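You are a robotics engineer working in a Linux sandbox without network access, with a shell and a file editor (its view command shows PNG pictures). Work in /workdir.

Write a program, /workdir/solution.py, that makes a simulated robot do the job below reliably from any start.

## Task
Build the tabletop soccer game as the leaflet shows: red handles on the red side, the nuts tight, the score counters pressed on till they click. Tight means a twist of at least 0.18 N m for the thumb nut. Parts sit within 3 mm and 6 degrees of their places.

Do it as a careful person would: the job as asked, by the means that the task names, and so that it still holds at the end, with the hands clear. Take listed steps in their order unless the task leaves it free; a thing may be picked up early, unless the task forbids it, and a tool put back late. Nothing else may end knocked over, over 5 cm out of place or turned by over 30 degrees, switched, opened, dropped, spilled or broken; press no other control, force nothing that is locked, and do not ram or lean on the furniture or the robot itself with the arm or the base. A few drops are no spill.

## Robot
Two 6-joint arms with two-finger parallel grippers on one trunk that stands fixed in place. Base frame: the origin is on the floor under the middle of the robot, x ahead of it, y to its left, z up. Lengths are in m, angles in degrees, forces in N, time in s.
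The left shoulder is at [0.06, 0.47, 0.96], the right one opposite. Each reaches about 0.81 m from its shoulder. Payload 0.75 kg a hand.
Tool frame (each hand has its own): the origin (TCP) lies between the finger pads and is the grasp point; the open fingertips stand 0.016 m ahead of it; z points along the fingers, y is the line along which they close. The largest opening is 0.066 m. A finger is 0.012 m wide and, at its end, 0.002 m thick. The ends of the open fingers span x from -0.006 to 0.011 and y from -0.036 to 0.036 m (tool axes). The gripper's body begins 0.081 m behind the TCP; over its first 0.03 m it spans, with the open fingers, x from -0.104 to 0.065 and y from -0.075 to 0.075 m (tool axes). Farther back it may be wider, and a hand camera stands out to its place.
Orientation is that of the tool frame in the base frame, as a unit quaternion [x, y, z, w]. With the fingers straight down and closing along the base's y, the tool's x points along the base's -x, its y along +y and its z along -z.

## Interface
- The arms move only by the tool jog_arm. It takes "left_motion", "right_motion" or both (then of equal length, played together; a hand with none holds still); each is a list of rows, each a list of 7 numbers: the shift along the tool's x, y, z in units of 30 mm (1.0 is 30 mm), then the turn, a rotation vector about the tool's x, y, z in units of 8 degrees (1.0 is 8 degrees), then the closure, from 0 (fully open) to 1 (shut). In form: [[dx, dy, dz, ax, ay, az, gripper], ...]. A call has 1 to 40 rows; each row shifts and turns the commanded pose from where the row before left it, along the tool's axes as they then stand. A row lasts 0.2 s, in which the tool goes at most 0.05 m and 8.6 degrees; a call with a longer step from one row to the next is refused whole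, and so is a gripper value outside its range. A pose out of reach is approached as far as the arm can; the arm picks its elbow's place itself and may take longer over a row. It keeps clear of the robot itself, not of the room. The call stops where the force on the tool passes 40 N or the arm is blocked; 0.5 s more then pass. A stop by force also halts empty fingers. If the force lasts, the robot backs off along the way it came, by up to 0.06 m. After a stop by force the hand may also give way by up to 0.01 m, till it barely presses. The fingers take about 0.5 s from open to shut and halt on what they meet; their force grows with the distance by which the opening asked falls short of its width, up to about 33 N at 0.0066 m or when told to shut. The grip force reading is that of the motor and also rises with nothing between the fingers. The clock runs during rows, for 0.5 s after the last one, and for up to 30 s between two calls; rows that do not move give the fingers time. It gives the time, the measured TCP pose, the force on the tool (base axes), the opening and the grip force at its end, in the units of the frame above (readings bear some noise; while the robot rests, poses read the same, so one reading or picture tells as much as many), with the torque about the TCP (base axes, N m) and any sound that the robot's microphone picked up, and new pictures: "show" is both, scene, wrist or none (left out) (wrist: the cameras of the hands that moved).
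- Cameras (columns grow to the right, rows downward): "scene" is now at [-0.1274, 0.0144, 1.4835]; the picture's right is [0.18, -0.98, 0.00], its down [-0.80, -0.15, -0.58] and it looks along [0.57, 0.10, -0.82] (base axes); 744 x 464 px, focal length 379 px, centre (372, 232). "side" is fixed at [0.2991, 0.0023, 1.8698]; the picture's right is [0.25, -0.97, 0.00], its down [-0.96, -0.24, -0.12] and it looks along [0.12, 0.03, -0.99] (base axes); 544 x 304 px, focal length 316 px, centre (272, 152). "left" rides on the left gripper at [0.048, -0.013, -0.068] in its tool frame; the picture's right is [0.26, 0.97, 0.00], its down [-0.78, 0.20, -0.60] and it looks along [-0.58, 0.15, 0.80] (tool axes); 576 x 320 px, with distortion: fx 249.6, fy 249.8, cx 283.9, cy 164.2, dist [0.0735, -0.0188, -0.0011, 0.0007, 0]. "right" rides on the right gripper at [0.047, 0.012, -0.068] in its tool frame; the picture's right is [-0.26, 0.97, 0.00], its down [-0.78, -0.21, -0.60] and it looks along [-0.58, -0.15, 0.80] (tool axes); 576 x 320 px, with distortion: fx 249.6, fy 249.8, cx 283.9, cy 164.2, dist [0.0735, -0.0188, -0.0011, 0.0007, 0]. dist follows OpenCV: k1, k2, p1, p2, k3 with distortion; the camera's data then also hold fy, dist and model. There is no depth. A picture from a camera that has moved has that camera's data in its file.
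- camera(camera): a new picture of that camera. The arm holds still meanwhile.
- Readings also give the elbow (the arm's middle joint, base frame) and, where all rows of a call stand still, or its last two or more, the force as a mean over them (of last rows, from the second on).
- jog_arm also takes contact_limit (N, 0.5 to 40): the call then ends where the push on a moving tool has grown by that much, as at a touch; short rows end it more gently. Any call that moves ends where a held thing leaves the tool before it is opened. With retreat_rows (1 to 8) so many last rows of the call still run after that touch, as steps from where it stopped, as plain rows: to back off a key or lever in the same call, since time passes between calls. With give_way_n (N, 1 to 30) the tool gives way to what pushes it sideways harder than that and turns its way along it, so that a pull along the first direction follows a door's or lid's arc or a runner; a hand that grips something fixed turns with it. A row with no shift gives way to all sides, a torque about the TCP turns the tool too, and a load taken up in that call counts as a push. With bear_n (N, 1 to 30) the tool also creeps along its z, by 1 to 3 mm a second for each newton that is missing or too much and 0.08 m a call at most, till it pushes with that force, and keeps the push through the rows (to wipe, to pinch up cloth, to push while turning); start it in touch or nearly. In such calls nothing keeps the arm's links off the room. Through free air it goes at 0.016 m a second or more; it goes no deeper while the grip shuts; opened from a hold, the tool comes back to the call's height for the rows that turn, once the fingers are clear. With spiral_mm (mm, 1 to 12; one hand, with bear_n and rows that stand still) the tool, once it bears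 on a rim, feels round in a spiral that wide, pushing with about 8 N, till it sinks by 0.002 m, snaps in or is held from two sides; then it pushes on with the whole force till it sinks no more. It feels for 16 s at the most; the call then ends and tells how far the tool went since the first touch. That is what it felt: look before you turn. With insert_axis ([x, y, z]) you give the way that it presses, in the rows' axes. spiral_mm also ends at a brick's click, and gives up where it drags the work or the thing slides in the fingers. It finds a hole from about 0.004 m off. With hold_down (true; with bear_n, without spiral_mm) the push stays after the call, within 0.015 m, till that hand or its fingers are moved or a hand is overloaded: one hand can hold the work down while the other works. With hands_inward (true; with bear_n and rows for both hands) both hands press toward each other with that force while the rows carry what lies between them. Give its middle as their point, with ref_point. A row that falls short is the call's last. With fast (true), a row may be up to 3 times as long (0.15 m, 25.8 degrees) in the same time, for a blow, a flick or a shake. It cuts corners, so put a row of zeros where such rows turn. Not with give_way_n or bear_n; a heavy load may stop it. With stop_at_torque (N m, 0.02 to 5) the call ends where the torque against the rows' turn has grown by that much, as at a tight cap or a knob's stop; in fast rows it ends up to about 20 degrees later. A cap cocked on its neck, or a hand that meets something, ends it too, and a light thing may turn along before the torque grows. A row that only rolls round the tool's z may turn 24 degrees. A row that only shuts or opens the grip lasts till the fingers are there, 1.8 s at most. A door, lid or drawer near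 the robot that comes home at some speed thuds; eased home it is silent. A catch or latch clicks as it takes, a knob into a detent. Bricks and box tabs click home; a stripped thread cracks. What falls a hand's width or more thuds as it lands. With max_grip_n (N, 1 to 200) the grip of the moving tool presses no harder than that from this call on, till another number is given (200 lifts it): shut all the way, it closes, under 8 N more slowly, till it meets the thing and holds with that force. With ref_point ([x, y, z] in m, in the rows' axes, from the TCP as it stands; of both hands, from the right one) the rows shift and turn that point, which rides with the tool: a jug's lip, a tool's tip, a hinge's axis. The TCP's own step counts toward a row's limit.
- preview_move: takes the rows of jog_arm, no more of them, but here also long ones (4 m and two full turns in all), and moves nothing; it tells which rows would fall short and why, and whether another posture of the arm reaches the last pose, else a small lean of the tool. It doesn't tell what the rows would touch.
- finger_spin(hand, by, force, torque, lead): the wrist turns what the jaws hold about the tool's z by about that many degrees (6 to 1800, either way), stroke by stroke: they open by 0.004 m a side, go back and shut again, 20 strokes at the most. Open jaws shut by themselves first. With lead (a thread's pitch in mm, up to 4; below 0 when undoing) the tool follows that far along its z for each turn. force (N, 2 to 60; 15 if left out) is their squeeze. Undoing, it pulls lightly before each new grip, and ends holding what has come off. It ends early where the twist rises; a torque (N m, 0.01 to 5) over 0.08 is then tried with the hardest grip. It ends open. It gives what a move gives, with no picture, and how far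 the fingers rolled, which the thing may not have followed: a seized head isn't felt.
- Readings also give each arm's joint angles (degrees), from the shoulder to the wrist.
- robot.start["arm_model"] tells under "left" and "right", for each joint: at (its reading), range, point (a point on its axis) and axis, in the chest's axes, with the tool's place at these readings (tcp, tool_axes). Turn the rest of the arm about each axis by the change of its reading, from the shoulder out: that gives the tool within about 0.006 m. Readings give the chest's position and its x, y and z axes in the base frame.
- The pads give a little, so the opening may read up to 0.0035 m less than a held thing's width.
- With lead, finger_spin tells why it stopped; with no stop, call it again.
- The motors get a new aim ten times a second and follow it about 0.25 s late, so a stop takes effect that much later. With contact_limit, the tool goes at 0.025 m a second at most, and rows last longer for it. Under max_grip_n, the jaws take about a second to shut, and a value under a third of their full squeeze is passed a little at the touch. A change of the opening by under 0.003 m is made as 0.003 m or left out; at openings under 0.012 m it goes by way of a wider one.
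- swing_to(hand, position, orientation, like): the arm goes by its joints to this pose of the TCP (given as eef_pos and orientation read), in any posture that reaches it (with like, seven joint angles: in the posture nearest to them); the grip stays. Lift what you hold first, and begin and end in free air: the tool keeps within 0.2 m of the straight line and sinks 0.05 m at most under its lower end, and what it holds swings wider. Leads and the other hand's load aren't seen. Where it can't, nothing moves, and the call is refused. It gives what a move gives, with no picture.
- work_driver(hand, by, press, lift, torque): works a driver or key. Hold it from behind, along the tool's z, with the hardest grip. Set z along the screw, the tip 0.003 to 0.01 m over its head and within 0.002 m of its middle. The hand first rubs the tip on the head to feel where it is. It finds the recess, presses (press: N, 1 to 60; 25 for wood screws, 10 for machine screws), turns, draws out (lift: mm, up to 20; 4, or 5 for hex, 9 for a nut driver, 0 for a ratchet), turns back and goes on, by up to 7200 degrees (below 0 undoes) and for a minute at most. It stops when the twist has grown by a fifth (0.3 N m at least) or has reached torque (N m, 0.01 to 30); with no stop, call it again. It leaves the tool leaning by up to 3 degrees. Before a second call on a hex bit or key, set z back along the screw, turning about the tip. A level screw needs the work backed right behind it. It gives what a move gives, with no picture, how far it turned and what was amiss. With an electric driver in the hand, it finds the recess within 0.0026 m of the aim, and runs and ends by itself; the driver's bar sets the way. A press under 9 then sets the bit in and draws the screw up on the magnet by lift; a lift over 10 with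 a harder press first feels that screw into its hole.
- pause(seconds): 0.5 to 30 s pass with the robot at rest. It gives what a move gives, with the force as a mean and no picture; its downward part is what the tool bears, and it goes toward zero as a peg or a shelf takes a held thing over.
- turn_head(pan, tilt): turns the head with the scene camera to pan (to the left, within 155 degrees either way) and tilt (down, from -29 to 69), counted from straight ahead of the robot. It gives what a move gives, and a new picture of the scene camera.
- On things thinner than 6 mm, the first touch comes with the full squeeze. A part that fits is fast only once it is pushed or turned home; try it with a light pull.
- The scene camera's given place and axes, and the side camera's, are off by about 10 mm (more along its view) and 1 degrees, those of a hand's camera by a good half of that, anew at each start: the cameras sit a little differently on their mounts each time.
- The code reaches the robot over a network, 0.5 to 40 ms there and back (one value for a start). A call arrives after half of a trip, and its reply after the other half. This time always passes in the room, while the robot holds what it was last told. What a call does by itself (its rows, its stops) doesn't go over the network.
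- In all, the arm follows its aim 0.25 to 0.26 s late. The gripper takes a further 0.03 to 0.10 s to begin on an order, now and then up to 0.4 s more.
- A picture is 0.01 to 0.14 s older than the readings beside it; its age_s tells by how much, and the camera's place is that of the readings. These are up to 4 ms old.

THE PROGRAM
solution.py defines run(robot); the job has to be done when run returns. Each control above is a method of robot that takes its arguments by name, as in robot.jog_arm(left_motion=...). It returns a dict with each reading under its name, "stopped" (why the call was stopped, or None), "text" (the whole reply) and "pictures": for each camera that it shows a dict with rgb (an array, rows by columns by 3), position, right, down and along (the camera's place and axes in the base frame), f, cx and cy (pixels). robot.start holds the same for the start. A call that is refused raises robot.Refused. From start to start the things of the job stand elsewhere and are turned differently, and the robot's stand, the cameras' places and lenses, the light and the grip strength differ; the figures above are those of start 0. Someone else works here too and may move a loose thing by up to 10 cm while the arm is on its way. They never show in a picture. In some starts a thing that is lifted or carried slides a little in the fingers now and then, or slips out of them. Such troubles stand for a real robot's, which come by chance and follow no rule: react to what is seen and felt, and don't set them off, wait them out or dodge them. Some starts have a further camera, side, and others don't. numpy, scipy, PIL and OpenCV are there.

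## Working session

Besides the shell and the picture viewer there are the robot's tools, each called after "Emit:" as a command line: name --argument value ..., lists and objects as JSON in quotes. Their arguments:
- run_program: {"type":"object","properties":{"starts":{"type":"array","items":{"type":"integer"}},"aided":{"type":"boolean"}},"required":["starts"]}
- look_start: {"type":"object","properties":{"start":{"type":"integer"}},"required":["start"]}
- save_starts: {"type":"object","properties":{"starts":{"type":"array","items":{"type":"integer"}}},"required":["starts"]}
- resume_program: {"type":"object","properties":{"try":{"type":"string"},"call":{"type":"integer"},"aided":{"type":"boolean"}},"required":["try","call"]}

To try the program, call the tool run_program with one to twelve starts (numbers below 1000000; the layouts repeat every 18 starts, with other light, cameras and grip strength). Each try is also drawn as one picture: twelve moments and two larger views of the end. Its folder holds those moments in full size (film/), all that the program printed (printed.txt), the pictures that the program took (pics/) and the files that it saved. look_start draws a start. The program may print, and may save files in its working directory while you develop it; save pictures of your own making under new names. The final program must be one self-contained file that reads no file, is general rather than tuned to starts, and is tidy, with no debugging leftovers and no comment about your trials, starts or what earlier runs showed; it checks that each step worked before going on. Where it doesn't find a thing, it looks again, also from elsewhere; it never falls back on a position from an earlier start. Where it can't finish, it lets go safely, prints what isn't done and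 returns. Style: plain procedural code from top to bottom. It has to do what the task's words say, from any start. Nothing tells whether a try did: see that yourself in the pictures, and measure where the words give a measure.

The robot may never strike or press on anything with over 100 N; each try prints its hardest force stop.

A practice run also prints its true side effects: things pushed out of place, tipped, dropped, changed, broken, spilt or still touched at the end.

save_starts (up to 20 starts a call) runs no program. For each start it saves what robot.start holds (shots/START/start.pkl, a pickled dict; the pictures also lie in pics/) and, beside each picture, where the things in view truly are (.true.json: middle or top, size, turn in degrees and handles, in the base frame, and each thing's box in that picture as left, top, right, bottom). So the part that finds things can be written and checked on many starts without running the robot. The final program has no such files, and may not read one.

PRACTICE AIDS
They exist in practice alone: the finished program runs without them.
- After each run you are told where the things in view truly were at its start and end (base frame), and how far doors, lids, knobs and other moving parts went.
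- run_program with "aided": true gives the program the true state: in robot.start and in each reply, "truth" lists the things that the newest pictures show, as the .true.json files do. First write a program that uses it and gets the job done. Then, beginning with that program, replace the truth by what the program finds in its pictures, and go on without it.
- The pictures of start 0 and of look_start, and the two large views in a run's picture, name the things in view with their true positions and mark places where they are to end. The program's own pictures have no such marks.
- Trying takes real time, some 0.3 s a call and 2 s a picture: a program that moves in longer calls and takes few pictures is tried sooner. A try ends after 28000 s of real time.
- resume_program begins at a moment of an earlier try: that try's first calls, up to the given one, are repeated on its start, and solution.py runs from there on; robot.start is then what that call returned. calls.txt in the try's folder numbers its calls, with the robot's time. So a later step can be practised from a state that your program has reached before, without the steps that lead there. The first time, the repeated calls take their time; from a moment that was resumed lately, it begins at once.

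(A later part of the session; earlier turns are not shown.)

```bash
cd /workdir && cat src/a_geometry.py src/b_arms.py src/c_vision.py
```

```text
import cv2
import numpy as np
from scipy.optimize import least_squares
from scipy.spatial import ConvexHull
from scipy.spatial.transform import Rotation

MM = 0.001
DEG = np.pi / 180
UP = np.array([0.0, 0.0, 1.0])


# ---------------------------------------------------------------- poses (4 x 4 matrices, also in stacks)

def pose(p=(0, 0, 0), R=np.eye(3)):
    p, R = np.asarray(p, float), np.asarray(R, float)
    T = np.zeros(np.broadcast_shapes(p.shape[:-1], R.shape[:-2]) + (4, 4))
    T[..., :3, :3], T[..., :3, 3], T[..., 3, 3] = R, p, 1
    return T


def rotation(vector):
    vector = np.asarray(vector, float)
    return Rotation.from_rotvec(vector.reshape(-1, 3)).as_matrix().reshape(vector.shape[:-1] + (3, 3))


def turn(axis, degrees):
    """A pose that turns about 'x', 'y', 'z' or a unit vector."""
    axis = np.eye(3)["xyz".index(axis)] if isinstance(axis, str) else np.asarray(axis)
    return pose(R=rotation(np.asarray(degrees)[..., None] * DEG * axis))


def shift(x=0.0, y=0.0, z=0.0):
    return pose(np.stack(np.broadcast_arrays(x, y, z), -1))


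def inverse(T):
    R = np.swapaxes(T[..., :3, :3], -1, -2)
    return pose(-(R @ T[..., :3, 3:])[..., 0], R)


def apply(T, points):
    """Points (n x 3) under a pose, or under each pose of a stack."""
    points = np.asarray(points, float)
    if points.ndim == 1:
        return T[..., :3, :3] @ points + T[..., :3, 3]
    return points @ np.swapaxes(T[..., :3, :3], -1, -2) + T[..., None, :3, 3]


def turn_of(T):
    """The rotation vector of a pose, in degrees."""
    return Rotation.from_matrix(T[:3, :3]).as_rotvec() / DEG


def nudged(T, x):
    """T shifted by x[:3] (mm) and turned about its own origin by x[3:] (degrees), both in the outer axes."""
    x = np.asarray(x, float)
    return pose(T[..., :3, 3] + x[..., :3] * MM, rotation(x[..., 3:] * DEG) @ T[..., :3, :3])


def nudge_between(A, B):
    """The x for which nudged(A, x) is B."""
    return np.r_[(B[:3, 3] - A[:3, 3]) / MM, turn_of(B @ inverse(A))]


def yaw_of(T):
    return np.arctan2(T[..., 1, 0], T[..., 0, 0]) / DEG


def wrapped(degrees):
    return (degrees + 180) % 360 - 180


def length(v):
    return np.linalg.norm(v, axis=-1)


def ramp(x, zero_at, one_at):
    return np.clip((x - zero_at) / (one_at - zero_at), 0, 1)


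# ---------------------------------------------------------------- solids made of coloured convex pieces (mm)

def block(x0, x1, y0, y1, z0, z1):
    return np.array([[x, y, z] for x in (x0, x1) for y in (y0, y1) for z in (z0, z1)], float)


def prism(outline, axis, start, end):
    return np.array([np.insert(np.array(p, float), axis, t) for p in outline for t in (start, end)])


def lathe(profile, axis=2, at=(0, 0, 0), sides=16):
    """A turned piece; the profile lists (place along the axis, radius)."""
    angles = np.arange(sides) * 2 * np.pi / sides
    return np.array([np.insert([r * np.cos(a), r * np.sin(a)], axis, h) for h, r in profile for a in angles]) + at


def solid(pieces, step=2.0, rounding=0.0):
    """Face planes, corners and points along the edges of a list of (colour, corners). The edges of thick pieces are rounded."""
    planes, first, corners, marks = [], [], [], []
    for colour, points in pieces:
        points = np.asarray(points, float) * MM
        radius = rounding * MM * (colour != "other" and np.ptp(points, axis=0).min() > 2 * MM)
        hull = ConvexHull(points)
        faces, face = np.unique(np.round(hull.equations, 6) + 0.0, axis=0, return_inverse=True)
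        face = face.ravel()
        first.append(len(planes))
        planes += list(faces)
        corners.append(points[hull.vertices])
        for s, neighbours in enumerate(hull.neighbors):
            for j, t in enumerate(neighbours):
                n1, n2 = faces[face[s], :3], faces[face[t], :3]
                a, b = points[np.delete(hull.simplices[s], j)]
                span = length(b - a)
                if t > s and n1 @ n2 < 0.9999 and span > 0.5 * MM:
                    count = max(1, round(span / MM / step))
                    along = (np.arange(count)[:, None] + 0.5) / count
                    marks.append(np.c_[a + (b - a) * along, np.tile(np.r_[(b - a) / span, n1, n2, radius], (count, 1))])
    marks = np.vstack(marks)
    return dict(planes=np.array(planes, np.float32), first=np.array(first), corners=corners,
                colours=np.array([COLOURS.index(c) for c, _ in pieces] + [-1]),
                p=marks[:, :3], tangent=marks[:, 3:6], n1=marks[:, 6:9], n2=marks[:, 9:12], radius=marks[:, 12:])


def cast(model, C, rays):
    """Depth, colour and face normal met by camera rays; C is the solid's pose in the camera."""
    planes = model["planes"]
    slope = planes[:, :3] @ (rays @ C[:3, :3]).T.astype(np.float32)
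    slope[np.abs(slope) < 1e-9] = 1e-9
    t = -(planes[:, :3] @ inverse(C)[:3, 3] + planes[:, 3]).astype(np.float32)[:, None] / slope
    entries = np.where(slope < 0, t, -np.inf)
    near = np.maximum.reduceat(entries, model["first"])
    far = np.minimum.reduceat(np.where(slope > 0, t, np.inf), model["first"])
    near = np.where((near <= far) & (near > 0), near, np.inf)
    piece, depth = near.argmin(0), near.min(0)
    owner = np.searchsorted(model["first"], np.arange(len(planes)), "right") - 1
    face = np.where(owner[:, None] == piece, entries, -np.inf).argmax(0)
    return depth, model["colours"][np.where(np.isfinite(depth), piece, -1)], planes[face, :3]


COLOURS = ["red", "blue", "yellow", "green", "brown", "tan", "cream", "black", "other"]


# ---------------------------------------------------------------- the arms

TABLE = 0.74
HANDS = ("left", "right")
SIDE = {"left": 1, "right": -1}
OPEN = 0.066
UPPER_ARM, FOREARM, WRIST_TO_TCP = np.hypot(0.06, 0.3), 0.3, 0.2
ELBOW_BEND = np.arctan2(0.06, 0.3) / DEG

STATE = {}  # the robot, its last reply and what is known about the table
ARMS = {}   # for each hand: the commanded pose, the grip, what it holds, and its calibration


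def shoulder(hand):
    return np.array([0.06, 0.47 * SIDE[hand], 0.96])


def arm_pose(hand, q):
    """The tool's pose at the six moving joints' angles."""
    q = np.asarray(q, float)
    T = pose(shoulder(hand)) @ turn("z", q[..., 0]) @ turn("y", q[..., 1]) @ shift(0.06, 0, 0.3) @ turn("y", q[..., 2])
    return T @ shift(z=FOREARM) @ turn("z", q[..., 3]) @ turn("y", q[..., 4]) @ turn("z", q[..., 5]) @ shift(z=WRIST_TO_TCP)


def arm_joints(hand, T):
    """The joint angles for a pose of the tool; beyond reach, those of the stretched arm."""
    wrist = T[..., :3, 3] - WRIST_TO_TCP * T[..., :3, 2] - shoulder(hand)
    d = np.clip(length(wrist), 0.1, UPPER_ARM + FOREARM - 1e-6)
    swing = np.arctan2(wrist[..., 1], wrist[..., 0]) / DEG
    slope = np.arccos(wrist[..., 2] / length(wrist))
    upper = (slope - np.arccos((UPPER_ARM ** 2 + d * d - FOREARM ** 2) / (2 * UPPER_ARM * d))) / DEG - ELBOW_BEND
    fore = (slope + np.arccos((FOREARM ** 2 + d * d - UPPER_ARM ** 2) / (2 * FOREARM * d))) / DEG
    M = inverse(turn("z", swing) @ turn("y", fore)) @ T
    return np.stack([swing, upper, fore - upper, np.arctan2(M[..., 1, 2], M[..., 0, 2]) / DEG,
                     np.arccos(M[..., 2, 2].clip(-1, 1)) / DEG, np.arctan2(M[..., 2, 1], -M[..., 2, 0]) / DEG], -1)


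def strain(hand, T):
    """0 for a comfortable posture, more near the arm's limits, infinite beyond them."""
    q = joints_for(hand, T)
    margins = np.stack([(69.2 - q[..., 1]) / 19, (q[..., 2] - 24) / 30, (165 - q[..., 2]) / 15, (115 - np.abs(q[..., 3])) / 40,
                        (q[..., 4] - 14) / 16, (120 - q[..., 4]) / 12, (166 - np.abs(q[..., 5])) / 25], -1)
    return np.where(margins.min(-1) > 0, np.square(1 - margins.clip(0, 1)).sum(-1), np.inf)


def call(control, **arguments):
    """Works one of the robot's controls, and keeps its reply and what was heard. Mishaps raise RuntimeError."""
    try:
        STATE["reply"] = getattr(STATE["robot"], control)(**arguments)
    except STATE["robot"].Refused as refusal:
        raise RuntimeError("%s was refused: %s" % (control, refusal))
    STATE["heard"] += "".join(line for line in STATE["reply"]["text"].splitlines() if line.startswith("heard"))
    return STATE["reply"]


def read_pose(hand):
    reply = STATE["reply"]
    return pose(reply[hand + "_eef_pos"], Rotation.from_quat(reply[hand + "_orientation"]).as_matrix())


def read_joints(hand):
    return arm_joints(hand, read_pose(hand))


def opening(hand):
    return STATE["reply"][hand + "_opening"]


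def tool_pose(hand):
    """Where the tool truly is: the readings with the joints' calibrated offsets."""
    return arm_pose(hand, read_joints(hand) + ARMS[hand]["offsets"])


def joints_for(hand, T):
    """The readings at which the tool truly is at T."""
    return arm_joints(hand, T) - ARMS[hand]["offsets"]


def lags(hand, q):
    """Reading minus command of each joint (friction and weight) while its angle grows, and while it shrinks."""
    out = length(apply(arm_pose(hand, q), [0, 0, -0.1])[:2] - shoulder(hand)[:2])
    usual = [[-0.16, 0.2, -0.2, -0.3, -0.15, -0.2], [0.24, 0.2 + 4.4 * out, 0.95, 0.22, 0.4, 0.25]]
    return usual + ARMS[hand]["trim"]


def commands_for(hand, path, rest):
    """Commands that lead each joint through its friction along the path; at rest they lie amid the dead band."""
    arm, commands = ARMS[hand], []
    for q in path:
        moving = np.abs(q - arm["planned"]) > 0.04
        arm["way"] = np.where(moving, np.sign(q - arm["planned"]), arm["way"])
        arm["planned"] = np.where(moving, q, arm["planned"])
        growing, shrinking = lags(hand, q)
        middle = arm["planned"] - (growing + shrinking) / 2
        commands.append(middle + arm["way"] * (shrinking - growing) / 2)
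    if rest:
        commands += [commands[-1]] * 3 + [middle]
    return arm_pose(hand, commands)


def rows_between(A, B, count, closure):
    D = inverse(A) @ B
    steps = [np.eye(4)] + [pose(D[:3, 3] * k / count, rotation(turn_of(D) * DEG * k / count)) for k in range(1, count + 1)]
    steps = [inverse(a) @ b for a, b in zip(steps, steps[1:])]
    return [[*(S[:3, 3] / 0.03), *(turn_of(S) / 8), closure] for S in steps]


def lose_aim(hand):
    """After a control has moved the hand by itself, the command is only known to lie near the reading."""
    q = read_joints(hand)
    ARMS[hand].update(aim=arm_pose(hand, q - lags(hand, q).mean(0)), planned=q, way=np.zeros(6), lost=True)


def command(aims, **options):
    """Plays commanded poses, equally many for each hand given."""
    rows = {hand: [] for hand in aims}
    for step in zip(*aims.values()):
        moves = [inverse(ARMS[hand]["aim"]) @ T for hand, T in zip(aims, step)]
        only_roll = all(length(D[:3, 3]) + length(D[:2, 2]) < 1e-9 for D in moves)
        count = int(max(max(length(D[:3, 3]) / 0.045, length(turn_of(D)) / (16 if only_roll else 8)) for D in moves)) + 1
        for hand, T in zip(aims, step):
            rows[hand] += rows_between(ARMS[hand]["aim"], T, count, ARMS[hand]["closure"])
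            ARMS[hand]["aim"] = T
    for first in range(0, len(rows[hand]), 40):
        reply = call("jog_arm", **{hand + "_motion": rows[hand][first:first + 40] for hand in aims}, **options)
        if reply["stopped"] or "short by" in reply["text"]:
            print([l[:60] for l in reply["text"].splitlines() if "short" in l or l.startswith((hand + "_ft", hand + "_eef"))])  # DEV
            for hand in aims:
                lose_aim(hand)
            raise RuntimeError("the arm was stopped: %s" % (reply["stopped"] or "a row fell short"))


def follow(paths, rest=True, free=True, **options):
    """Leads the hands along paths of joint readings. Free moves teach how far the joints lag, unless the arm is stretched."""
    before = {hand: read_joints(hand) for hand in paths}
    for hand in paths:
        if rest:
            ARMS[hand]["planned"] = before[hand]
    command({hand: commands_for(hand, path, rest) for hand, path in paths.items()}, **options)
    for hand, path in paths.items():
        arm = ARMS[hand]
        if free:
            miss = (read_joints(hand) - arm["planned"]) * (np.abs(arm["planned"] - before[hand]) > 0.04)
            miss *= ramp(arm["planned"][2] + arm["offsets"][2], 24, 36) / max(np.abs(miss).max() / 0.7, 1)
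            arm["trim"] = (arm["trim"] + miss * np.where(arm["way"] == [[1], [-1]], 0.7, 0.2)).clip(-2.5, 2.5)
        if rest:
            arm["way"] = np.zeros(6)


def eased(count):
    """Shares of a way that begin and end slowly."""
    u = np.arange(1, count + 1) / count
    return (u + u * u * (3 - 2 * u)) / 2


def line(A, B, step=12 * MM):
    """Poses along the straight way from A to B."""
    x = nudge_between(A, B)
    return nudged(A, eased(int(max(length(x[:3]) * MM / step, length(x[3:]) / 4)) + 1)[:, None] * x)


def raised(T, height):
    return shift(z=height) @ T


def glide(hand, T, step=12 * MM, free=True):
    follow({hand: joints_for(hand, line(tool_pose(hand), T, step))}, free=free)


def settle(hand, T, within=0.7):
    """Brings the tool to T in free air, to within so many mm if it can."""
    for _ in range(4):
        glide(hand, T)
        miss = nudge_between(tool_pose(hand), T)
        if length(miss[:3]) < within and length(miss[3:]) < 0.4 * within:
            break


def feel(hand, z, give=2.5, step=1.5, first=0):
    """Lowers the tool to the height z in short steps, until it is held back by about `give` mm (2 to 3 N each). Gives the mm left.
    The lag and the push that it has while it sinks freely are only the joints' friction."""
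    start, free_lag, free_push = tool_pose(hand), 4.5, 4
    ARMS[hand]["planned"] = read_joints(hand)
    trace = []  # DEV
    way = (start[2, 3] - z) / MM
    for down in np.arange(min(max(first, step), way), way + 6, step):
        follow({hand: [joints_for(hand, raised(start, -down * MM))]}, rest=False, free=False)
        lag, push = (tool_pose(hand) - start)[2, 3] / MM + down, STATE["reply"][hand + "_ft_force"][2]
        trace.append("%.1f/%.0f" % (lag, push))  # DEV
        free_lag, free_push = np.clip(lag, 0, free_lag), np.clip(push, 1.5, free_push)
        if down - lag > way - 1 or lag - free_lag + min((push - free_push) / 2, give + 1) > give + 2:
            break
    print("    feel", *trace[-8:], "drift", nudge_between(start, tool_pose(hand))[:2].round(1))  # DEV
    return (tool_pose(hand)[2, 3] - z) / MM


def relax(hand):
    """Takes the push off the tool where it stands."""
    ARMS[hand].update(planned=read_joints(hand), way=np.zeros(6))
    follow({hand: [read_joints(hand)]}, rest=False, free=False)


def set_opening(hand, width, force=200):
    ARMS[hand]["closure"] = float(np.clip(1 - width / OPEN, 0, 1))
    command({hand: [ARMS[hand]["aim"]] * 4}, max_grip_n=force)


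def regain_aim(hand):
    """Tells the arm to be where it is, so that its command is known again."""
    for _ in range(3):
        if ARMS[hand]["lost"]:
            lose_aim(hand)
            T = ARMS[hand]["aim"]
            reply = call("swing_to", hand=hand, position=list(T[:3, 3]), orientation=list(Rotation.from_matrix(T[:3, :3]).as_quat()),
< truncated lines 357-369 >
...."""
    return turn("z", heading) @ turn("y", 180 - np.asarray(tilt)) @ turn("z", roll)


def wake(robot):
    STATE.clear()
    STATE.update(robot=robot, reply=robot.start, heard="", front=0.4, letdowns=[])
    for hand in HANDS:
        lens = view_of(robot.start["pictures"][hand])
        mount = inverse(read_pose(hand)) @ lens["T"]
        ARMS[hand] = {"offsets": np.zeros(6), "trim": np.zeros((2, 6)), "given mount": mount, "mount": mount,
                      "lens": dict(K=lens["K"], hidden=lens["hidden"]), "closure": 0.0, "holds": None}
        lose_aim(hand)
        regain_aim(hand)


# ---------------------------------------------------------------- pictures

def view_of(picture):
    """A picture without distortion, with its camera's matrix K and given pose T."""
    K = np.array([[picture["f"], 0, picture["cx"]], [0, picture.get("fy", picture["f"]), picture["cy"]], [0, 0, 1.0]])
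    rgb = picture["rgb"].astype(np.float32)
    hidden = np.zeros(rgb.shape[:2], bool)
    if "dist" in picture:
        u, v = cv2.initUndistortRectifyMap(K, np.array(picture["dist"]), None, K, rgb.shape[1::-1], cv2.CV_32F)
        rgb = cv2.remap(rgb, u, v, cv2.INTER_CUBIC, borderMode=cv2.BORDER_REPLICATE).clip(0, 255)
        hidden = (u < 2) | (v < 2) | (u > rgb.shape[1] - 3) | (v > rgb.shape[0] - 3)
    hidden[:2] = hidden[-2:] = hidden[:, :2] = hidden[:, -2:] = True
    left, _, right = np.linalg.svd(np.c_[picture["right"], picture["down"], picture["along"]])
    return dict(K=K, rgb=rgb, hidden=hidden, T=pose(picture["position"], left @ right), white=np.ones(3), layers={})


def project(view, points):
    """Pixels of points in the camera's frame."""
    K = view["K"]
    return points[..., :2] / np.maximum(points[..., 2:], 1e-3) * K[[0, 1], [0, 1]] + K[:2, 2]


def rays_of(view, pixels):
    K, pixels = view["K"], np.asarray(pixels, float)
    return np.concatenate([(pixels - K[:2, 2]) / K[[0, 1], [0, 1]], np.ones(pixels.shape[:-1] + (1,))], -1)


def on_plane(view, pixels, z):
    """Where the pixels' rays meet the level plane at height z."""
    d = rays_of(view, pixels) @ view["T"][:3, :3].T
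    return view["T"][:3, 3] + d * (z - view["T"][2, 3]) / np.minimum(d[..., 2:], -1e-3)


def at_pixels(image, pixels, *layer):
    u = np.clip(pixels[..., 0] + 0.5, 0, image.shape[-1] - 1).astype(int)
    v = np.clip(pixels[..., 1] + 0.5, 0, image.shape[-2] - 1).astype(int)
    return image[layer + (v, u)]


def between_pixels(image, pixels):
    pixels = pixels.astype(np.float32)
    return cv2.remap(image, pixels[..., 0], pixels[..., 1], cv2.INTER_LINEAR, borderMode=cv2.BORDER_REPLICATE)


def white_of(views):
    """A camera's colour cast, from the grey table top."""
    greys = [np.ones((20, 3))]
    for view in views:
        rgb = cv2.blur(view["rgb"], (5, 5))[::4, ::4]
        spots = on_plane(view, np.mgrid[:view["rgb"].shape[0]:4, :view["rgb"].shape[1]:4][::-1].transpose(1, 2, 0), TABLE)
        top = rgb.max(2)
        grey = (top > 70) & (top < 245) & (rgb.min(2) > 0.72 * top) & ~view["hidden"][::4, ::4]
        grey &= (np.abs(spots[..., 0] - 0.55) < 0.25) & (np.abs(spots[..., 1]) < 0.6)
        greys.append(rgb[grey] / rgb[grey].mean(1, keepdims=True))
    return np.median(np.vstack(greys), 0)


def colour_maps(view):
    """For each of COLOURS, how much each pixel looks like it (0 to 1)."""
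    rgb = cv2.GaussianBlur(view["rgb"], (0, 0), 0.6) / view["white"].astype(np.float32) / 255 + 0.01
    hue, sat, value = cv2.split(cv2.cvtColor(rgb, cv2.COLOR_RGB2HSV))
    hue = (hue + 60) % 360 - 60

    def band(a, b, c, d):
        return ramp(hue, a, b) * ramp(hue, d, c) * ramp(value, 0.06, 0.14)

    return [band(-30, -15, 8, 15) * ramp(sat, 0.35, 0.55),
            band(185, 200, 235, 255) * ramp(sat, 0.25, 0.42),
            band(35, 41, 60, 70) * ramp(sat, 0.52, 0.66),
            band(65, 85, 150, 170) * ramp(sat, 0.2, 0.38),
            band(8, 14, 27, 33) * ramp(sat, 0.4, 0.55),
            band(22, 29, 46, 56) * ramp(sat, 0.2, 0.32) * ramp(sat, 0.7, 0.58),
            band(15, 28, 60, 75) * ramp(sat, 0.04, 0.1) * ramp(sat, 0.38, 0.26) * ramp(value, 0.22, 0.38),
            ramp(value, 0.42, 0.22) * ramp(sat * value, 0.11, 0.05),
            np.zeros_like(hue)]


def layers(view, blur):
    """The colour maps and the edge strength in eight directions (0 to 255), smeared over about `blur` pixels."""
    if 0 not in view["layers"]:
        smooth = cv2.GaussianBlur(np.sqrt(view["rgb"] + 10), (0, 0), 0.7)
        gx, gy = cv2.Sobel(smooth, -1, 1, 0) / 8, cv2.Sobel(smooth, -1, 0, 1) / 8
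        xx, yy, xy = (gx * gx).sum(2), (gy * gy).sum(2), (gx * gy).sum(2)
        strength = ramp(np.sqrt(xx + yy), 0.12, 0.6)
        angle = np.arctan2(2 * xy, xx - yy) / 2
        maps = colour_maps(view) + [strength * np.cos(angle - k * np.pi / 8) ** 8 for k in range(8)]
        view["layers"][0] = [(255 * layer).astype(np.uint8) for layer in maps]
    if blur not in view["layers"]:
        shown = ~view["hidden"]
        gains = [1] * len(COLOURS) + [0.75 + 0.5 * blur] * 8
        view["layers"][blur] = np.array([cv2.convertScaleAbs(cv2.GaussianBlur(layer * shown, (0, 0), blur), alpha=gain) * shown
                                         for layer, gain in zip(view["layers"][0], gains)])
    return view["layers"][blur]


def shade(view, mask, points, value, nearest=0.008):
    """Paints the convex shape of points (camera frame) into a mask, as far as it lies before the lens."""
    front, back = points[points[:, 2] > nearest, None], points[points[:, 2] <= nearest]
    if len(front):
        cuts = front + (back - front) * (front[..., 2:] - nearest) / (front - back)[..., 2:]
        pixels = project(view, np.vstack([front[:, 0], cuts.reshape(-1, 3)]))
        cv2.fillConvexPoly(mask, cv2.convexHull(np.rint(pixels).astype(np.int32)), value)


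def in_sight(view, points, blockers):
    """Which points (camera frame) lie in the open picture and behind none of the blockers (solid, pose in the camera)."""
    clear = (points[:, 2] > 0.02) & ~at_pixels(view["hidden"], project(view, points))
    for model, C in blockers:
        if clear.any():
            clear[clear] = cast(model, C, points[clear] / points[clear, 2:])[0] > points[clear, 2] - 1.5 * MM
    return clear


def outline(view, model, C, blockers=(), most=500):
    """The solid's visible edge points: places (its own frame), normals in the picture, and the colours on both sides."""
    sight = model["p"] - inverse(C)[:3, 3]
    front1, front2 = (model["n1"] * sight).sum(1) < 0, (model["n2"] * sight).sum(1) < 0
    crease = (model["n1"] * model["n2"]).sum(1) < 0.75
    chosen = np.flatnonzero((front1 != front2) | (front1 & crease))
    chosen = chosen[in_sight(view, apply(C, model["p"][chosen]), ())]
    if len(chosen) > 2 * most:
        chosen = chosen[np.linspace(0, len(chosen) - 1, 2 * most).astype(int)]
    points = apply(C, model["p"][chosen])
    pixels = project(view, points)
    along = project(view, points + model["tangent"][chosen] @ C[:3, :3].T * 1e-4) - pixels
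    normals = np.c_[-along[:, 1], along[:, 0]] / (length(along)[:, None] + 1e-12)
    depth1, colour1, face1 = cast(model, C, rays_of(view, pixels - 0.25 * normals))
    depth2, colour2, face2 = cast(model, C, rays_of(view, pixels + 0.25 * normals))
    real = np.abs(np.minimum(depth1, depth2) - points[:, 2]) < MM + 0.006 * points[:, 2]
    real &= (colour1 != colour2) | ((face1 * face2).sum(1) < 0.75)
    real[real] = in_sight(view, points[real], blockers)
    p, tangent, n1, n2, radius = (model[key][chosen[real]] for key in ("p", "tangent", "n1", "n2", "radius"))
    outward = np.cross(tangent, sight[chosen[real]])
    outward = np.where((front1 != front2)[chosen[real], None], outward * (outward * (n1 + n2)).sum(1, keepdims=True), n1 + n2)
    inset = outward / (length(outward)[:, None] + 1e-15) - (n1 + n2) / (1 + (n1 * n2).sum(1, keepdims=True).clip(0, 1))
    return p + radius * inset, normals[real], colour1[real], colour2[real]


def template(view, model, C, blockers=(), most=150):
    """Points of the solid (its own frame) with the layer that each should show, and weights."""
    places, normals, colour1, colour2 = outline(view, model, C, blockers, most)
    if len(places) < 8:
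        return None
    points = apply(C, places)
    pixels = project(view, points)
    low, high = pixels.min(0), pixels.max(0)
    spots = rays_of(view, low + (high - low) * (np.arange(2 * most)[:, None] * [0.7548777, 0.5698403] % 1))
    depth, colour, _ = cast(model, C, spots)
    inner = (colour >= 0) & (colour != COLOURS.index("other"))
    spots, colour = spots[inner] * depth[inner, None], colour[inner]
    inner = in_sight(view, spots, blockers)
    spots, colour = spots[inner], colour[inner]
    border = colour1 != colour2
    direction = np.round(np.arctan2(normals[:, 1], normals[:, 0]) / (np.pi / 8)).astype(int) % 8
    edge_weight = np.where(border, 1, 0.4)
    parts = [(points, len(COLOURS) + direction, 0.5 * edge_weight / edge_weight.sum()),
             (spots, colour, np.full(len(spots), 0.3 / max(len(spots), 1)))]
    share = 0.2 / max(((colour1 >= 0) & border).sum() + ((colour2 >= 0) & border).sum(), 1)
    for own, side in ((colour1, -1), (colour2, 1)):
        k = border & (own >= 0)
        for sign in (1, -1):
            beside = rays_of(view, pixels[k] + 1.5 * side * sign * normals[k]) * points[k, 2:]
            parts.append((beside, own[k], np.full(k.sum(), sign * share)))
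    points, layer, weight = (np.concatenate(column) for column in zip(*parts))
    return apply(inverse(C), points), layer, weight


def rating(view, pattern, poses, blur):
    """How well the template fits at each pose (in the camera): about 0.8 for a clean match, 0.2 for none."""
    places, layer, weight = pattern
    stack = layers(view, blur)
    _, rows, columns = stack.shape
    lenses = ((view["K"] + [[0, 0, 0.5], [0, 0, 0.5], [0, 0, 0]]) @ poses[:, :3]).astype(np.float32)
    points = np.vstack([places.T, np.ones(len(places))]).astype(np.float32)
    fits = []
    for part in np.array_split(lenses, len(lenses) // 200 + 1):
        depth = np.maximum(part[:, 2] @ points, 1e-3)
        u = (part[:, 0] @ points / depth).clip(0, columns - 1).astype(np.int32)
        v = (part[:, 1] @ points / depth).clip(0, rows - 1).astype(np.int32)
        fits.append(stack.take(v * columns + u + (layer * rows * columns).astype(np.int32)) @ weight.astype(np.float32))
    return np.concatenate(fits) / 255


def search(view, model, T, spread, blockers=(), tries=500, rounds=2):
    """The best matching pose near T; the matrix `spread` turns unit noise into nudges."""
    eye = inverse(view["T"])
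    blockers = [(m, eye @ B) for m, B in blockers]
    random = np.random.default_rng(0)
    middle, cover, best = np.zeros(6), np.eye(6), 0.0
    scale = view["K"][0, 0] * MM / max((eye @ T)[2, 3], 0.05)
    blurs = [b for b in (8, 4, 2) if b <= 0.6 * scale * spread[0, 0]] + [1]
    for blur in blurs:
        pattern = template(view, model, eye @ nudged(T, spread @ middle), blockers)
        if pattern is None:
            return T, 0.0
        for _ in range(rounds):
            x = middle + random.standard_normal((tries, 6)) @ np.linalg.cholesky(cover).T
            x[0] = middle
            fit = rating(view, pattern, eye @ nudged(T, x @ spread.T), blur)
            top = np.argsort(0.002 * (x * x).sum(1) - fit)[:tries // 20]
            middle, best = x[top[0]], fit[top[0]]
            cover = 1.3 * (x[top] - middle).T @ (x[top] - middle) / len(top) + 0.1 * cover
    return nudged(T, spread @ middle), best


def nearest_edges(view, pixels, normals, colour1, colour2, reach):
    """How far along its normal the picture's edge lies from each pixel, and how clear it is."""
    steps = np.arange(-reach - 1.5, reach + 1.51, 0.5)
    lines = pixels[:, None] + steps[:, None] * normals[:, None]
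    sideways = np.c_[normals[:, 1], -normals[:, 0]][:, None]
    profile = sum(between_pixels(view["rgb"], lines + k * sideways) for k in (-1, 0, 1)) / 3
    change = length(profile[:, 4:] - profile[:, :-4])
    stack, steps = layers(view, 1), steps[2:-2]
    agreement = 0
    for colour, sign in ((colour1, -1), (colour2, 1)):
        shown = at_pixels(stack, lines, colour[:, None]) / 255 * ((colour >= 0) & (colour1 != colour2))[:, None]
        agreement = agreement + sign * (shown[:, 4:] - shown[:, :-4])
    peak = (change > np.roll(change, 1, 1)) & (change >= np.roll(change, -1, 1)) & (change > 8)
    peak[:, [0, -1]] = False
    peak &= ~at_pixels(view["hidden"], lines[:, 2:-2])
    merit = peak * np.sqrt(np.minimum(change, 80)) * np.exp(1.5 * agreement - (steps / reach) ** 2)
    row, best = np.arange(len(pixels)), merit.argmax(1).clip(1, len(steps) - 2)
    a, b, c = change[row, best - 1], change[row, best], change[row, best + 1]
    offset = steps[best] + 0.25 * (a - c) / np.minimum(a - 2 * b + c, -1e-6)
    return offset, np.where(merit.max(1) > 0, np.minimum(b / 30, 1), 0)


def edge_terms(view, model, T, blockers, reach):
    """Edge offsets (pixels), their weights and how they change with a nudge of T."""
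    eye = inverse(view["T"])
    places, normals, colour1, colour2 = outline(view, model, eye @ T, [(m, eye @ B) for m, B in blockers])
    if not len(places):
        return np.zeros((0, 6)), np.zeros(0), np.zeros(0)
    points = apply(eye @ T, places)
    pixels = project(view, points)
    offset, weight = nearest_edges(view, pixels, normals, colour1, colour2, reach)
    pull = np.c_[normals, -(normals * points[:, :2]).sum(1) / points[:, 2]] * view["K"][0, 0] / points[:, 2:]
    pull = pull @ eye[:3, :3]
    _, cell, crowd = np.unique((pixels // 6) @ [1, 4096], return_inverse=True, return_counts=True)
    weight = weight * np.where(colour1 == colour2, 0.5, 1) / crowd[cell]
    return np.c_[pull * MM, np.cross(places @ T[:3, :3].T, pull) * DEG], offset, weight


def refine(views, model, T, spread, blockers=(), expected=None, reaches=(3, 2, 1.5, 1.5)):
    """Fits the solid's edges to the pictures. Gives the pose, the share of edges met and the pose's information matrix."""
    expected = T if expected is None else expected
    prior = np.linalg.inv(spread @ spread.T)
    for reach in reaches:
        J, offset, clarity = (np.concatenate(c) for c in zip(*[edge_terms(v, model, T, blockers, reach) for v in views]))
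        if len(offset) < 8:
            return T, 0.0, prior
        x, back = np.zeros(6), nudge_between(T, expected)
        for width in (reach, 0.6 * reach, 0.4 * reach, 0.4 * reach):
            weight = 2 * clarity / (1 + ((offset - J @ x) / width) ** 2) ** 2
            information = J.T @ (J * weight[:, None]) + prior
            x = np.linalg.solve(information, J.T @ (weight * offset) + prior @ back)
        met = np.mean((np.abs(offset - J @ x) < 0.8) & (clarity > 0))
        T = nudged(T, x)
    return T, met, information
```

```bash
cd /workdir && sed -n 212,232p src/b_arms.py; cat src/d_parts.py
```

```text
    for _ in range(3):
        if ARMS[hand]["lost"]:
            lose_aim(hand)
            T = ARMS[hand]["aim"]
            reply = call("swing_to", hand=hand, position=list(T[:3, 3]), orientation=list(Rotation.from_matrix(T[:3, :3]).as_quat()),
                         like=list(STATE["reply"][hand + "_joint angles"]))
            ARMS[hand]["lost"] = bool(reply["stopped"])


def sweep(hand, A, B, fineness=1):
    """Joint angles along the way by the joints from tool pose A to B."""
    a, b = arm_joints(hand, A), arm_joints(hand, B)
    way = length(np.diff(arm_pose(hand, np.linspace(a, b, 9))[:, :3, 3], axis=0)).sum()
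    return a + eased(int(fineness * max(way / 0.03, np.abs(b - a).max() / 6)) + 1)[:, None] * (b - a)


def pointing(heading, tilt, roll=0.0):
    """The tool's turn with the fingers leaning by `tilt` toward `heading`, then rolled about their own axis."""
    return turn("z", heading) @ turn("y", 180 - np.asarray(tilt)) @ turn("z", roll)




# ---------------------------------------------------------------- the parts of the game (mm)

STUDS = np.array([[x, y, 80] for x in (-125, 125) for y in (-81, 81)]) * MM
BOX_RIM = np.array([[x, y, 0] for x in np.linspace(-167, 167, 23) for y in np.linspace(-87, 87, 13) if abs(x) == 167 or abs(y) == 87]) * MM


def bead(radius, half_length, axis, at):
    return lathe([(half_length * np.sin(a), radius * np.cos(a)) for a in np.array([-70, -25, 25, 70]) * DEG], axis, at, 10)


def box_solid():
    """+x is the blue end and +y the blue side."""
    pieces = [("brown", block(-167, 167, -87, 87, 0, 10)), ("green", block(-125, 125, -75, 75, 9, 10.05)),
              ("other", block(-0.8, 0.8, -75, 75, 9, 10.1))]
    for s, colour in ((1, "blue"), (-1, "red")):
        pieces += [("other", block(s * 87.5, s * 125, -35, 35, 9, 10.1)), (colour, block(s * 89, s * 123.5, -33.5, 33.5, 9, 10.15)),
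                   (colour, block(-133, 133, s * 76, s * 87.1, 18, 40.5)), ("yellow", block(-137, 137, s * 75, s * 87, 10, 52))]
        cuts = [-137, -95, -32, 32, 95, 137]
        for k in range(5):
            left, right = k > 0, k < 4
            a, b = cuts[k] + 4.6 * left, cuts[k + 1] - 4.6 * right
            side = [(a, 51), (a, 62), (a + 3 * left, 68), (b - 3 * right, 68), (b, 62), (b, 51)]
            pieces.append(("yellow", prism(side, 1, s * 75, s * 87)))
        for t in (1, -1):
            pieces += [("yellow", block(s * a, s * b, t * c, t * d, 10, 68))
                       for a, b, c, d in ((125, 137, 41, 76), (125, 128.6, 36, 42), (133.4, 137, 36, 42))]
            pieces.append(("other", lathe([(67, 2.9), (87.6, 2.9), (89, 2.1)], at=(s * 125, t * 81, 0), sides=12)))
    return solid(pieces)


def goal_solid(colour):
    """Open toward -x, with a tongue on each side and two pegs on its roof."""
    pieces = [(colour, block(0, 38, -35, 35, 58, 64)), (colour, block(35, 38, -35, 35, 0, 63)),
              ("other", block(34.8, 37, -31, 31, 0.05, 58))]
    for s in (1, -1):
        pieces += [(colour, block(0, 38, s * 31, s * 35, 0, 63)), (colour, block(4, 8, s * 34, s * 40, 0, 58)),
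                   (colour, lathe([(63, 3), (70.5, 3), (71, 2.5)], at=(19, s * 17, 0), sides=12))]
    return solid(pieces, rounding=1)


def rod_solid(colour, players):
    """The shaft lies along y, with the handle at -y."""
    pieces = [("black", lathe([(-109, 4), (111, 4)], 1, sides=12)),
              (colour, lathe([(-108, 9.6), (-142, 10.3), (-151, 8.8), (-154, 5.8)], 1, sides=12))]
    pieces += [("black", lathe([(y - 4, 7), (y + 4, 7)], 1, sides=12)) for y in (-55, 55)]
    for y in players:
        pieces += [("other", bead(6, 6, 2, (0, y, 14))), (colour, block(-5.5, 5.5, y - 8, y + 8, -10, 9)),
                   ("other", block(-5.3, 5.3, y - 7.9, y + 7.9, -21, -9)), (colour, block(-2.7, 2.7, y - 4.5, y + 4.5, -34, -20)),
                   ("black", block(-4, 4, y - 6.5, y + 6.5, -42, -33))]
    return solid(pieces)


def rail_solid():
    return solid([("brown", block(-139, 139, -10, 10, 0, 12))]
                 + [("other", lathe([(-0.05, 3.9), (12.05, 3.9)], at=(x, 0, 0), sides=12)) for x in (-125, 125)], rounding=0.8)


def nut_solid():
    return solid([("black", lathe([(4, 13.4), (15, 13.4)])), ("black", lathe([(0, 8), (5, 8)], sides=12)),
                  ("other", lathe([(-0.05, 3.4), (15.05, 3.4)], sides=12))], rounding=0.8)


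def counter_solid(colour):
    pieces = [("cream", block(-8, 8, -30, 30, 0, 9))] + [(colour, bead(7.3, 4.2, 1, (0, k * 9.2, 20))) for k in range(-2, 3)]
    for s in (1, -1):
        pieces += [("cream", block(-8, 8, s * 26, s * 30, 8, 28)), ("other", lathe([(-0.05, 3.6), (9.05, 3.6)], at=(0, s * 17, 0), sides=10))]
    return solid(pieces)


def board_solid():
    return solid([("tan", block(-130, 130, -165, 165, 0, 8))] + [("tan", block(25, 125, y - 5, y + 5, 7, 16)) for y in (-75, 75)], 4)


def rack_solid():
    return solid([("tan", block(-115, 115, -150, 150, 0, 8))] + [("tan", block(-108, 108, y - 5, y + 5, 7, 64)) for y in (-71, 89)], 4)


def finger_section(z, width):
    """The corners of one finger's cross-section at this place along the tool, with the fingers `width` apart."""
    k = (16 - z) / 36
    return np.array([[x, width / MM / 2 + y, z] for x in (-2.5 - 12.4 * k, 7.5 + 7.5 * k) for y in (3.45 * k, min(1.5 + 15.8 * k, 42))])


def finger_pieces(width, back):
    return [("black", np.vstack([finger_section(16, width), finger_section(back, width)]) * [1, s, 1]) for s in (1, -1)]


def resting(model, turns):
    """The poses in which the solid, turned in these ways, lies on the plane z = 0."""
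    return [shift(z=-apply(R, np.vstack(model["corners"]))[:, 2].min()) @ R for R in turns]


THINGS = {}


def add_thing(name, kind, model, colour, anchor, grain, rests):
    """A thing shows `colour` at its point `anchor`, and is searched for on a grid of `grain` mm. T is its pose, once seen.
    It is `checked` once a hand's camera has seen it there, `fast` when tight or clicked home, and `fitted` when its step is done."""
    corners = np.vstack(model["corners"])
    THINGS[name] = dict(name=name, kind=kind, model=model, colour=COLOURS.index(colour), anchor=np.array(anchor) * MM, grain=grain,
                        rests=rests, corners=corners, middle=(corners.min(0) + corners.max(0)) / 2, T=None,
                        checked=False, fast=False, fitted=False, misses=0, asides=0, facing=0.15 * UP * (kind == "nut"))


def list_things():
    THINGS.clear()
    level = np.eye(4)
    add_thing("box", "box", box_solid(), "green", (0, 0, 10), 12, [level])
    add_thing("board", "tray", board_solid(), "tan", (0, 0, 8), 14, [level])
    add_thing("rack", "tray", rack_solid(), "tan", (0, -110, 8), 14, [level])
    for colour in ("red", "blue"):
        model = goal_solid(colour)
        add_thing(colour + " goal", "goal", model, colour, (19, 0, 61), 6,
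                  resting(model, [level, turn("y", 90), turn("y", -90), turn("x", 86), turn("x", -86)]))
    for role, players in (("striker", (-30, 30)), ("keeper", (0,))):
        for colour in ("red", "blue"):
            model = rod_solid(colour, players)
            add_thing("%s %s rod" % (colour, role), "rod", model, colour, (0, -130, 0), 6,
                      [shift(z=50 * MM)] + resting(model, [turn("x", 14), turn("y", 90), turn("y", -90)]))
    for number in (1, 2):
        model = rail_solid()
        add_thing("rail %d" % number, "rail", model, "brown", (0, 0, 6), 6, resting(model, [level, turn("x", 90)]))
    for colour in ("red", "blue"):
        model = counter_solid(colour)
        add_thing(colour + " counter", "counter", model, colour, (0, 0, 20), 4, resting(model, [level, turn("y", 90), turn("y", 180)]))
    for number in (1, 2, 3, 4):
        model = nut_solid()
        add_thing("nut %d" % number, "nut", model, "black", (0, 0, 9), 4, resting(model, [turn("y", a) for a in (0, 22, 42, 90, 180)]))


def middle_of(thing, T=None):
    return apply(thing["T"] if T is None else T, thing["middle"])


def levelled(T):
    return shift(*T[:2, 3], TABLE) @ turn("z", yaw_of(T))


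def distance_from_box(poses, points):
    """For each pose of the box and each point: how far the point lies beside the box."""
    return length(np.maximum(np.abs(apply(inverse(poses), points)) - BOX_RIM.max(0), 0)[..., :2])


def others(*but):
    """The things whose places on the table are known."""
    return [thing for thing in THINGS.values() if thing["T"] is not None and not any(thing is b for b in but)]


def is_fixture(thing):
    return thing["fitted"] or thing["kind"] in ("box", "tray")


def fixtures(*but):
    return [thing for thing in others(*but) if is_fixture(thing)]


def loose(*but):
    return [thing for thing in others(*but) if not is_fixture(thing)]


def place(thing, T):
    """Notes a new pose of the thing (None: it is lost). What is fitted to the box goes along with it."""
    thing["T"] = T
    if thing["kind"] == "box":
        if T is not None:
            STATE["blue end"] = T[:3, 0]
        for part in THINGS.values():
            if part["fitted"]:
                part["T"] = None if T is None else T @ part["seat"]


def blockers(things):
    return [(thing["model"], thing["T"]) for thing in things]


def doubt(thing, T, mm):
    """A spread for the thing's pose (a matrix): shifts, and turns about its own axes, that move it by about `mm`."""
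    radii = np.array([length(np.delete(thing["corners"] - thing["middle"], k, 1)).max() for k in range(3)])
    spread = np.eye(6) * mm
    most = dict(nut=(20, 20, 0.1), rail=(4, 20, 20)).get(thing["kind"], 20)
    spread[3:, 3:] = T[:3, :3] * np.minimum(mm * MM / radii / DEG, most)
    return spread


# ---------------------------------------------------------------- a map of heights over the table

CELL = 2 * MM
MAP_CORNER, MAP_SIZE = np.array([0.1, -0.8]), (400, 850)


def cells_of(points):
    index = np.rint((points[..., :2] - MAP_CORNER) / CELL).astype(int)
    return index[..., 0].clip(0, MAP_SIZE[0] - 1), index[..., 1].clip(0, MAP_SIZE[1] - 1)


def heights_of(things):
    heights = np.full(MAP_SIZE, TABLE, np.float32)
    for thing in things:
        if thing.get("mapped") is not thing["T"]:
            i, j = cells_of(apply(thing["T"], thing["corners"]))
            patch = np.s_[i.min():i.max() + 1, j.min():j.max() + 1]
            spots = MAP_CORNER + CELL * np.moveaxis(np.mgrid[patch], 0, -1)
            above = np.r_[middle_of(thing)[:2], TABLE + 20]
            rays = np.c_[(spots.reshape(-1, 2) - above[:2]) / 20, -np.ones(spots[..., 0].size)]
            depth = np.concatenate([cast(thing["model"], shift(*-above) @ thing["T"], part)[0] for part in np.array_split(rays, len(rays) // 2000 + 1)])
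            thing.update(mapped=thing["T"], patch=patch, top=(above[2] - depth).reshape(spots.shape[:2]))
        heights[thing["patch"]] = np.maximum(heights[thing["patch"]], thing["top"])
    return heights


def widened(heights, mm):
    size = 2 * round(mm * MM / CELL) + 1
    return cv2.dilate(heights, cv2.getStructuringElement(cv2.MORPH_ELLIPSE, (size, size)))
```

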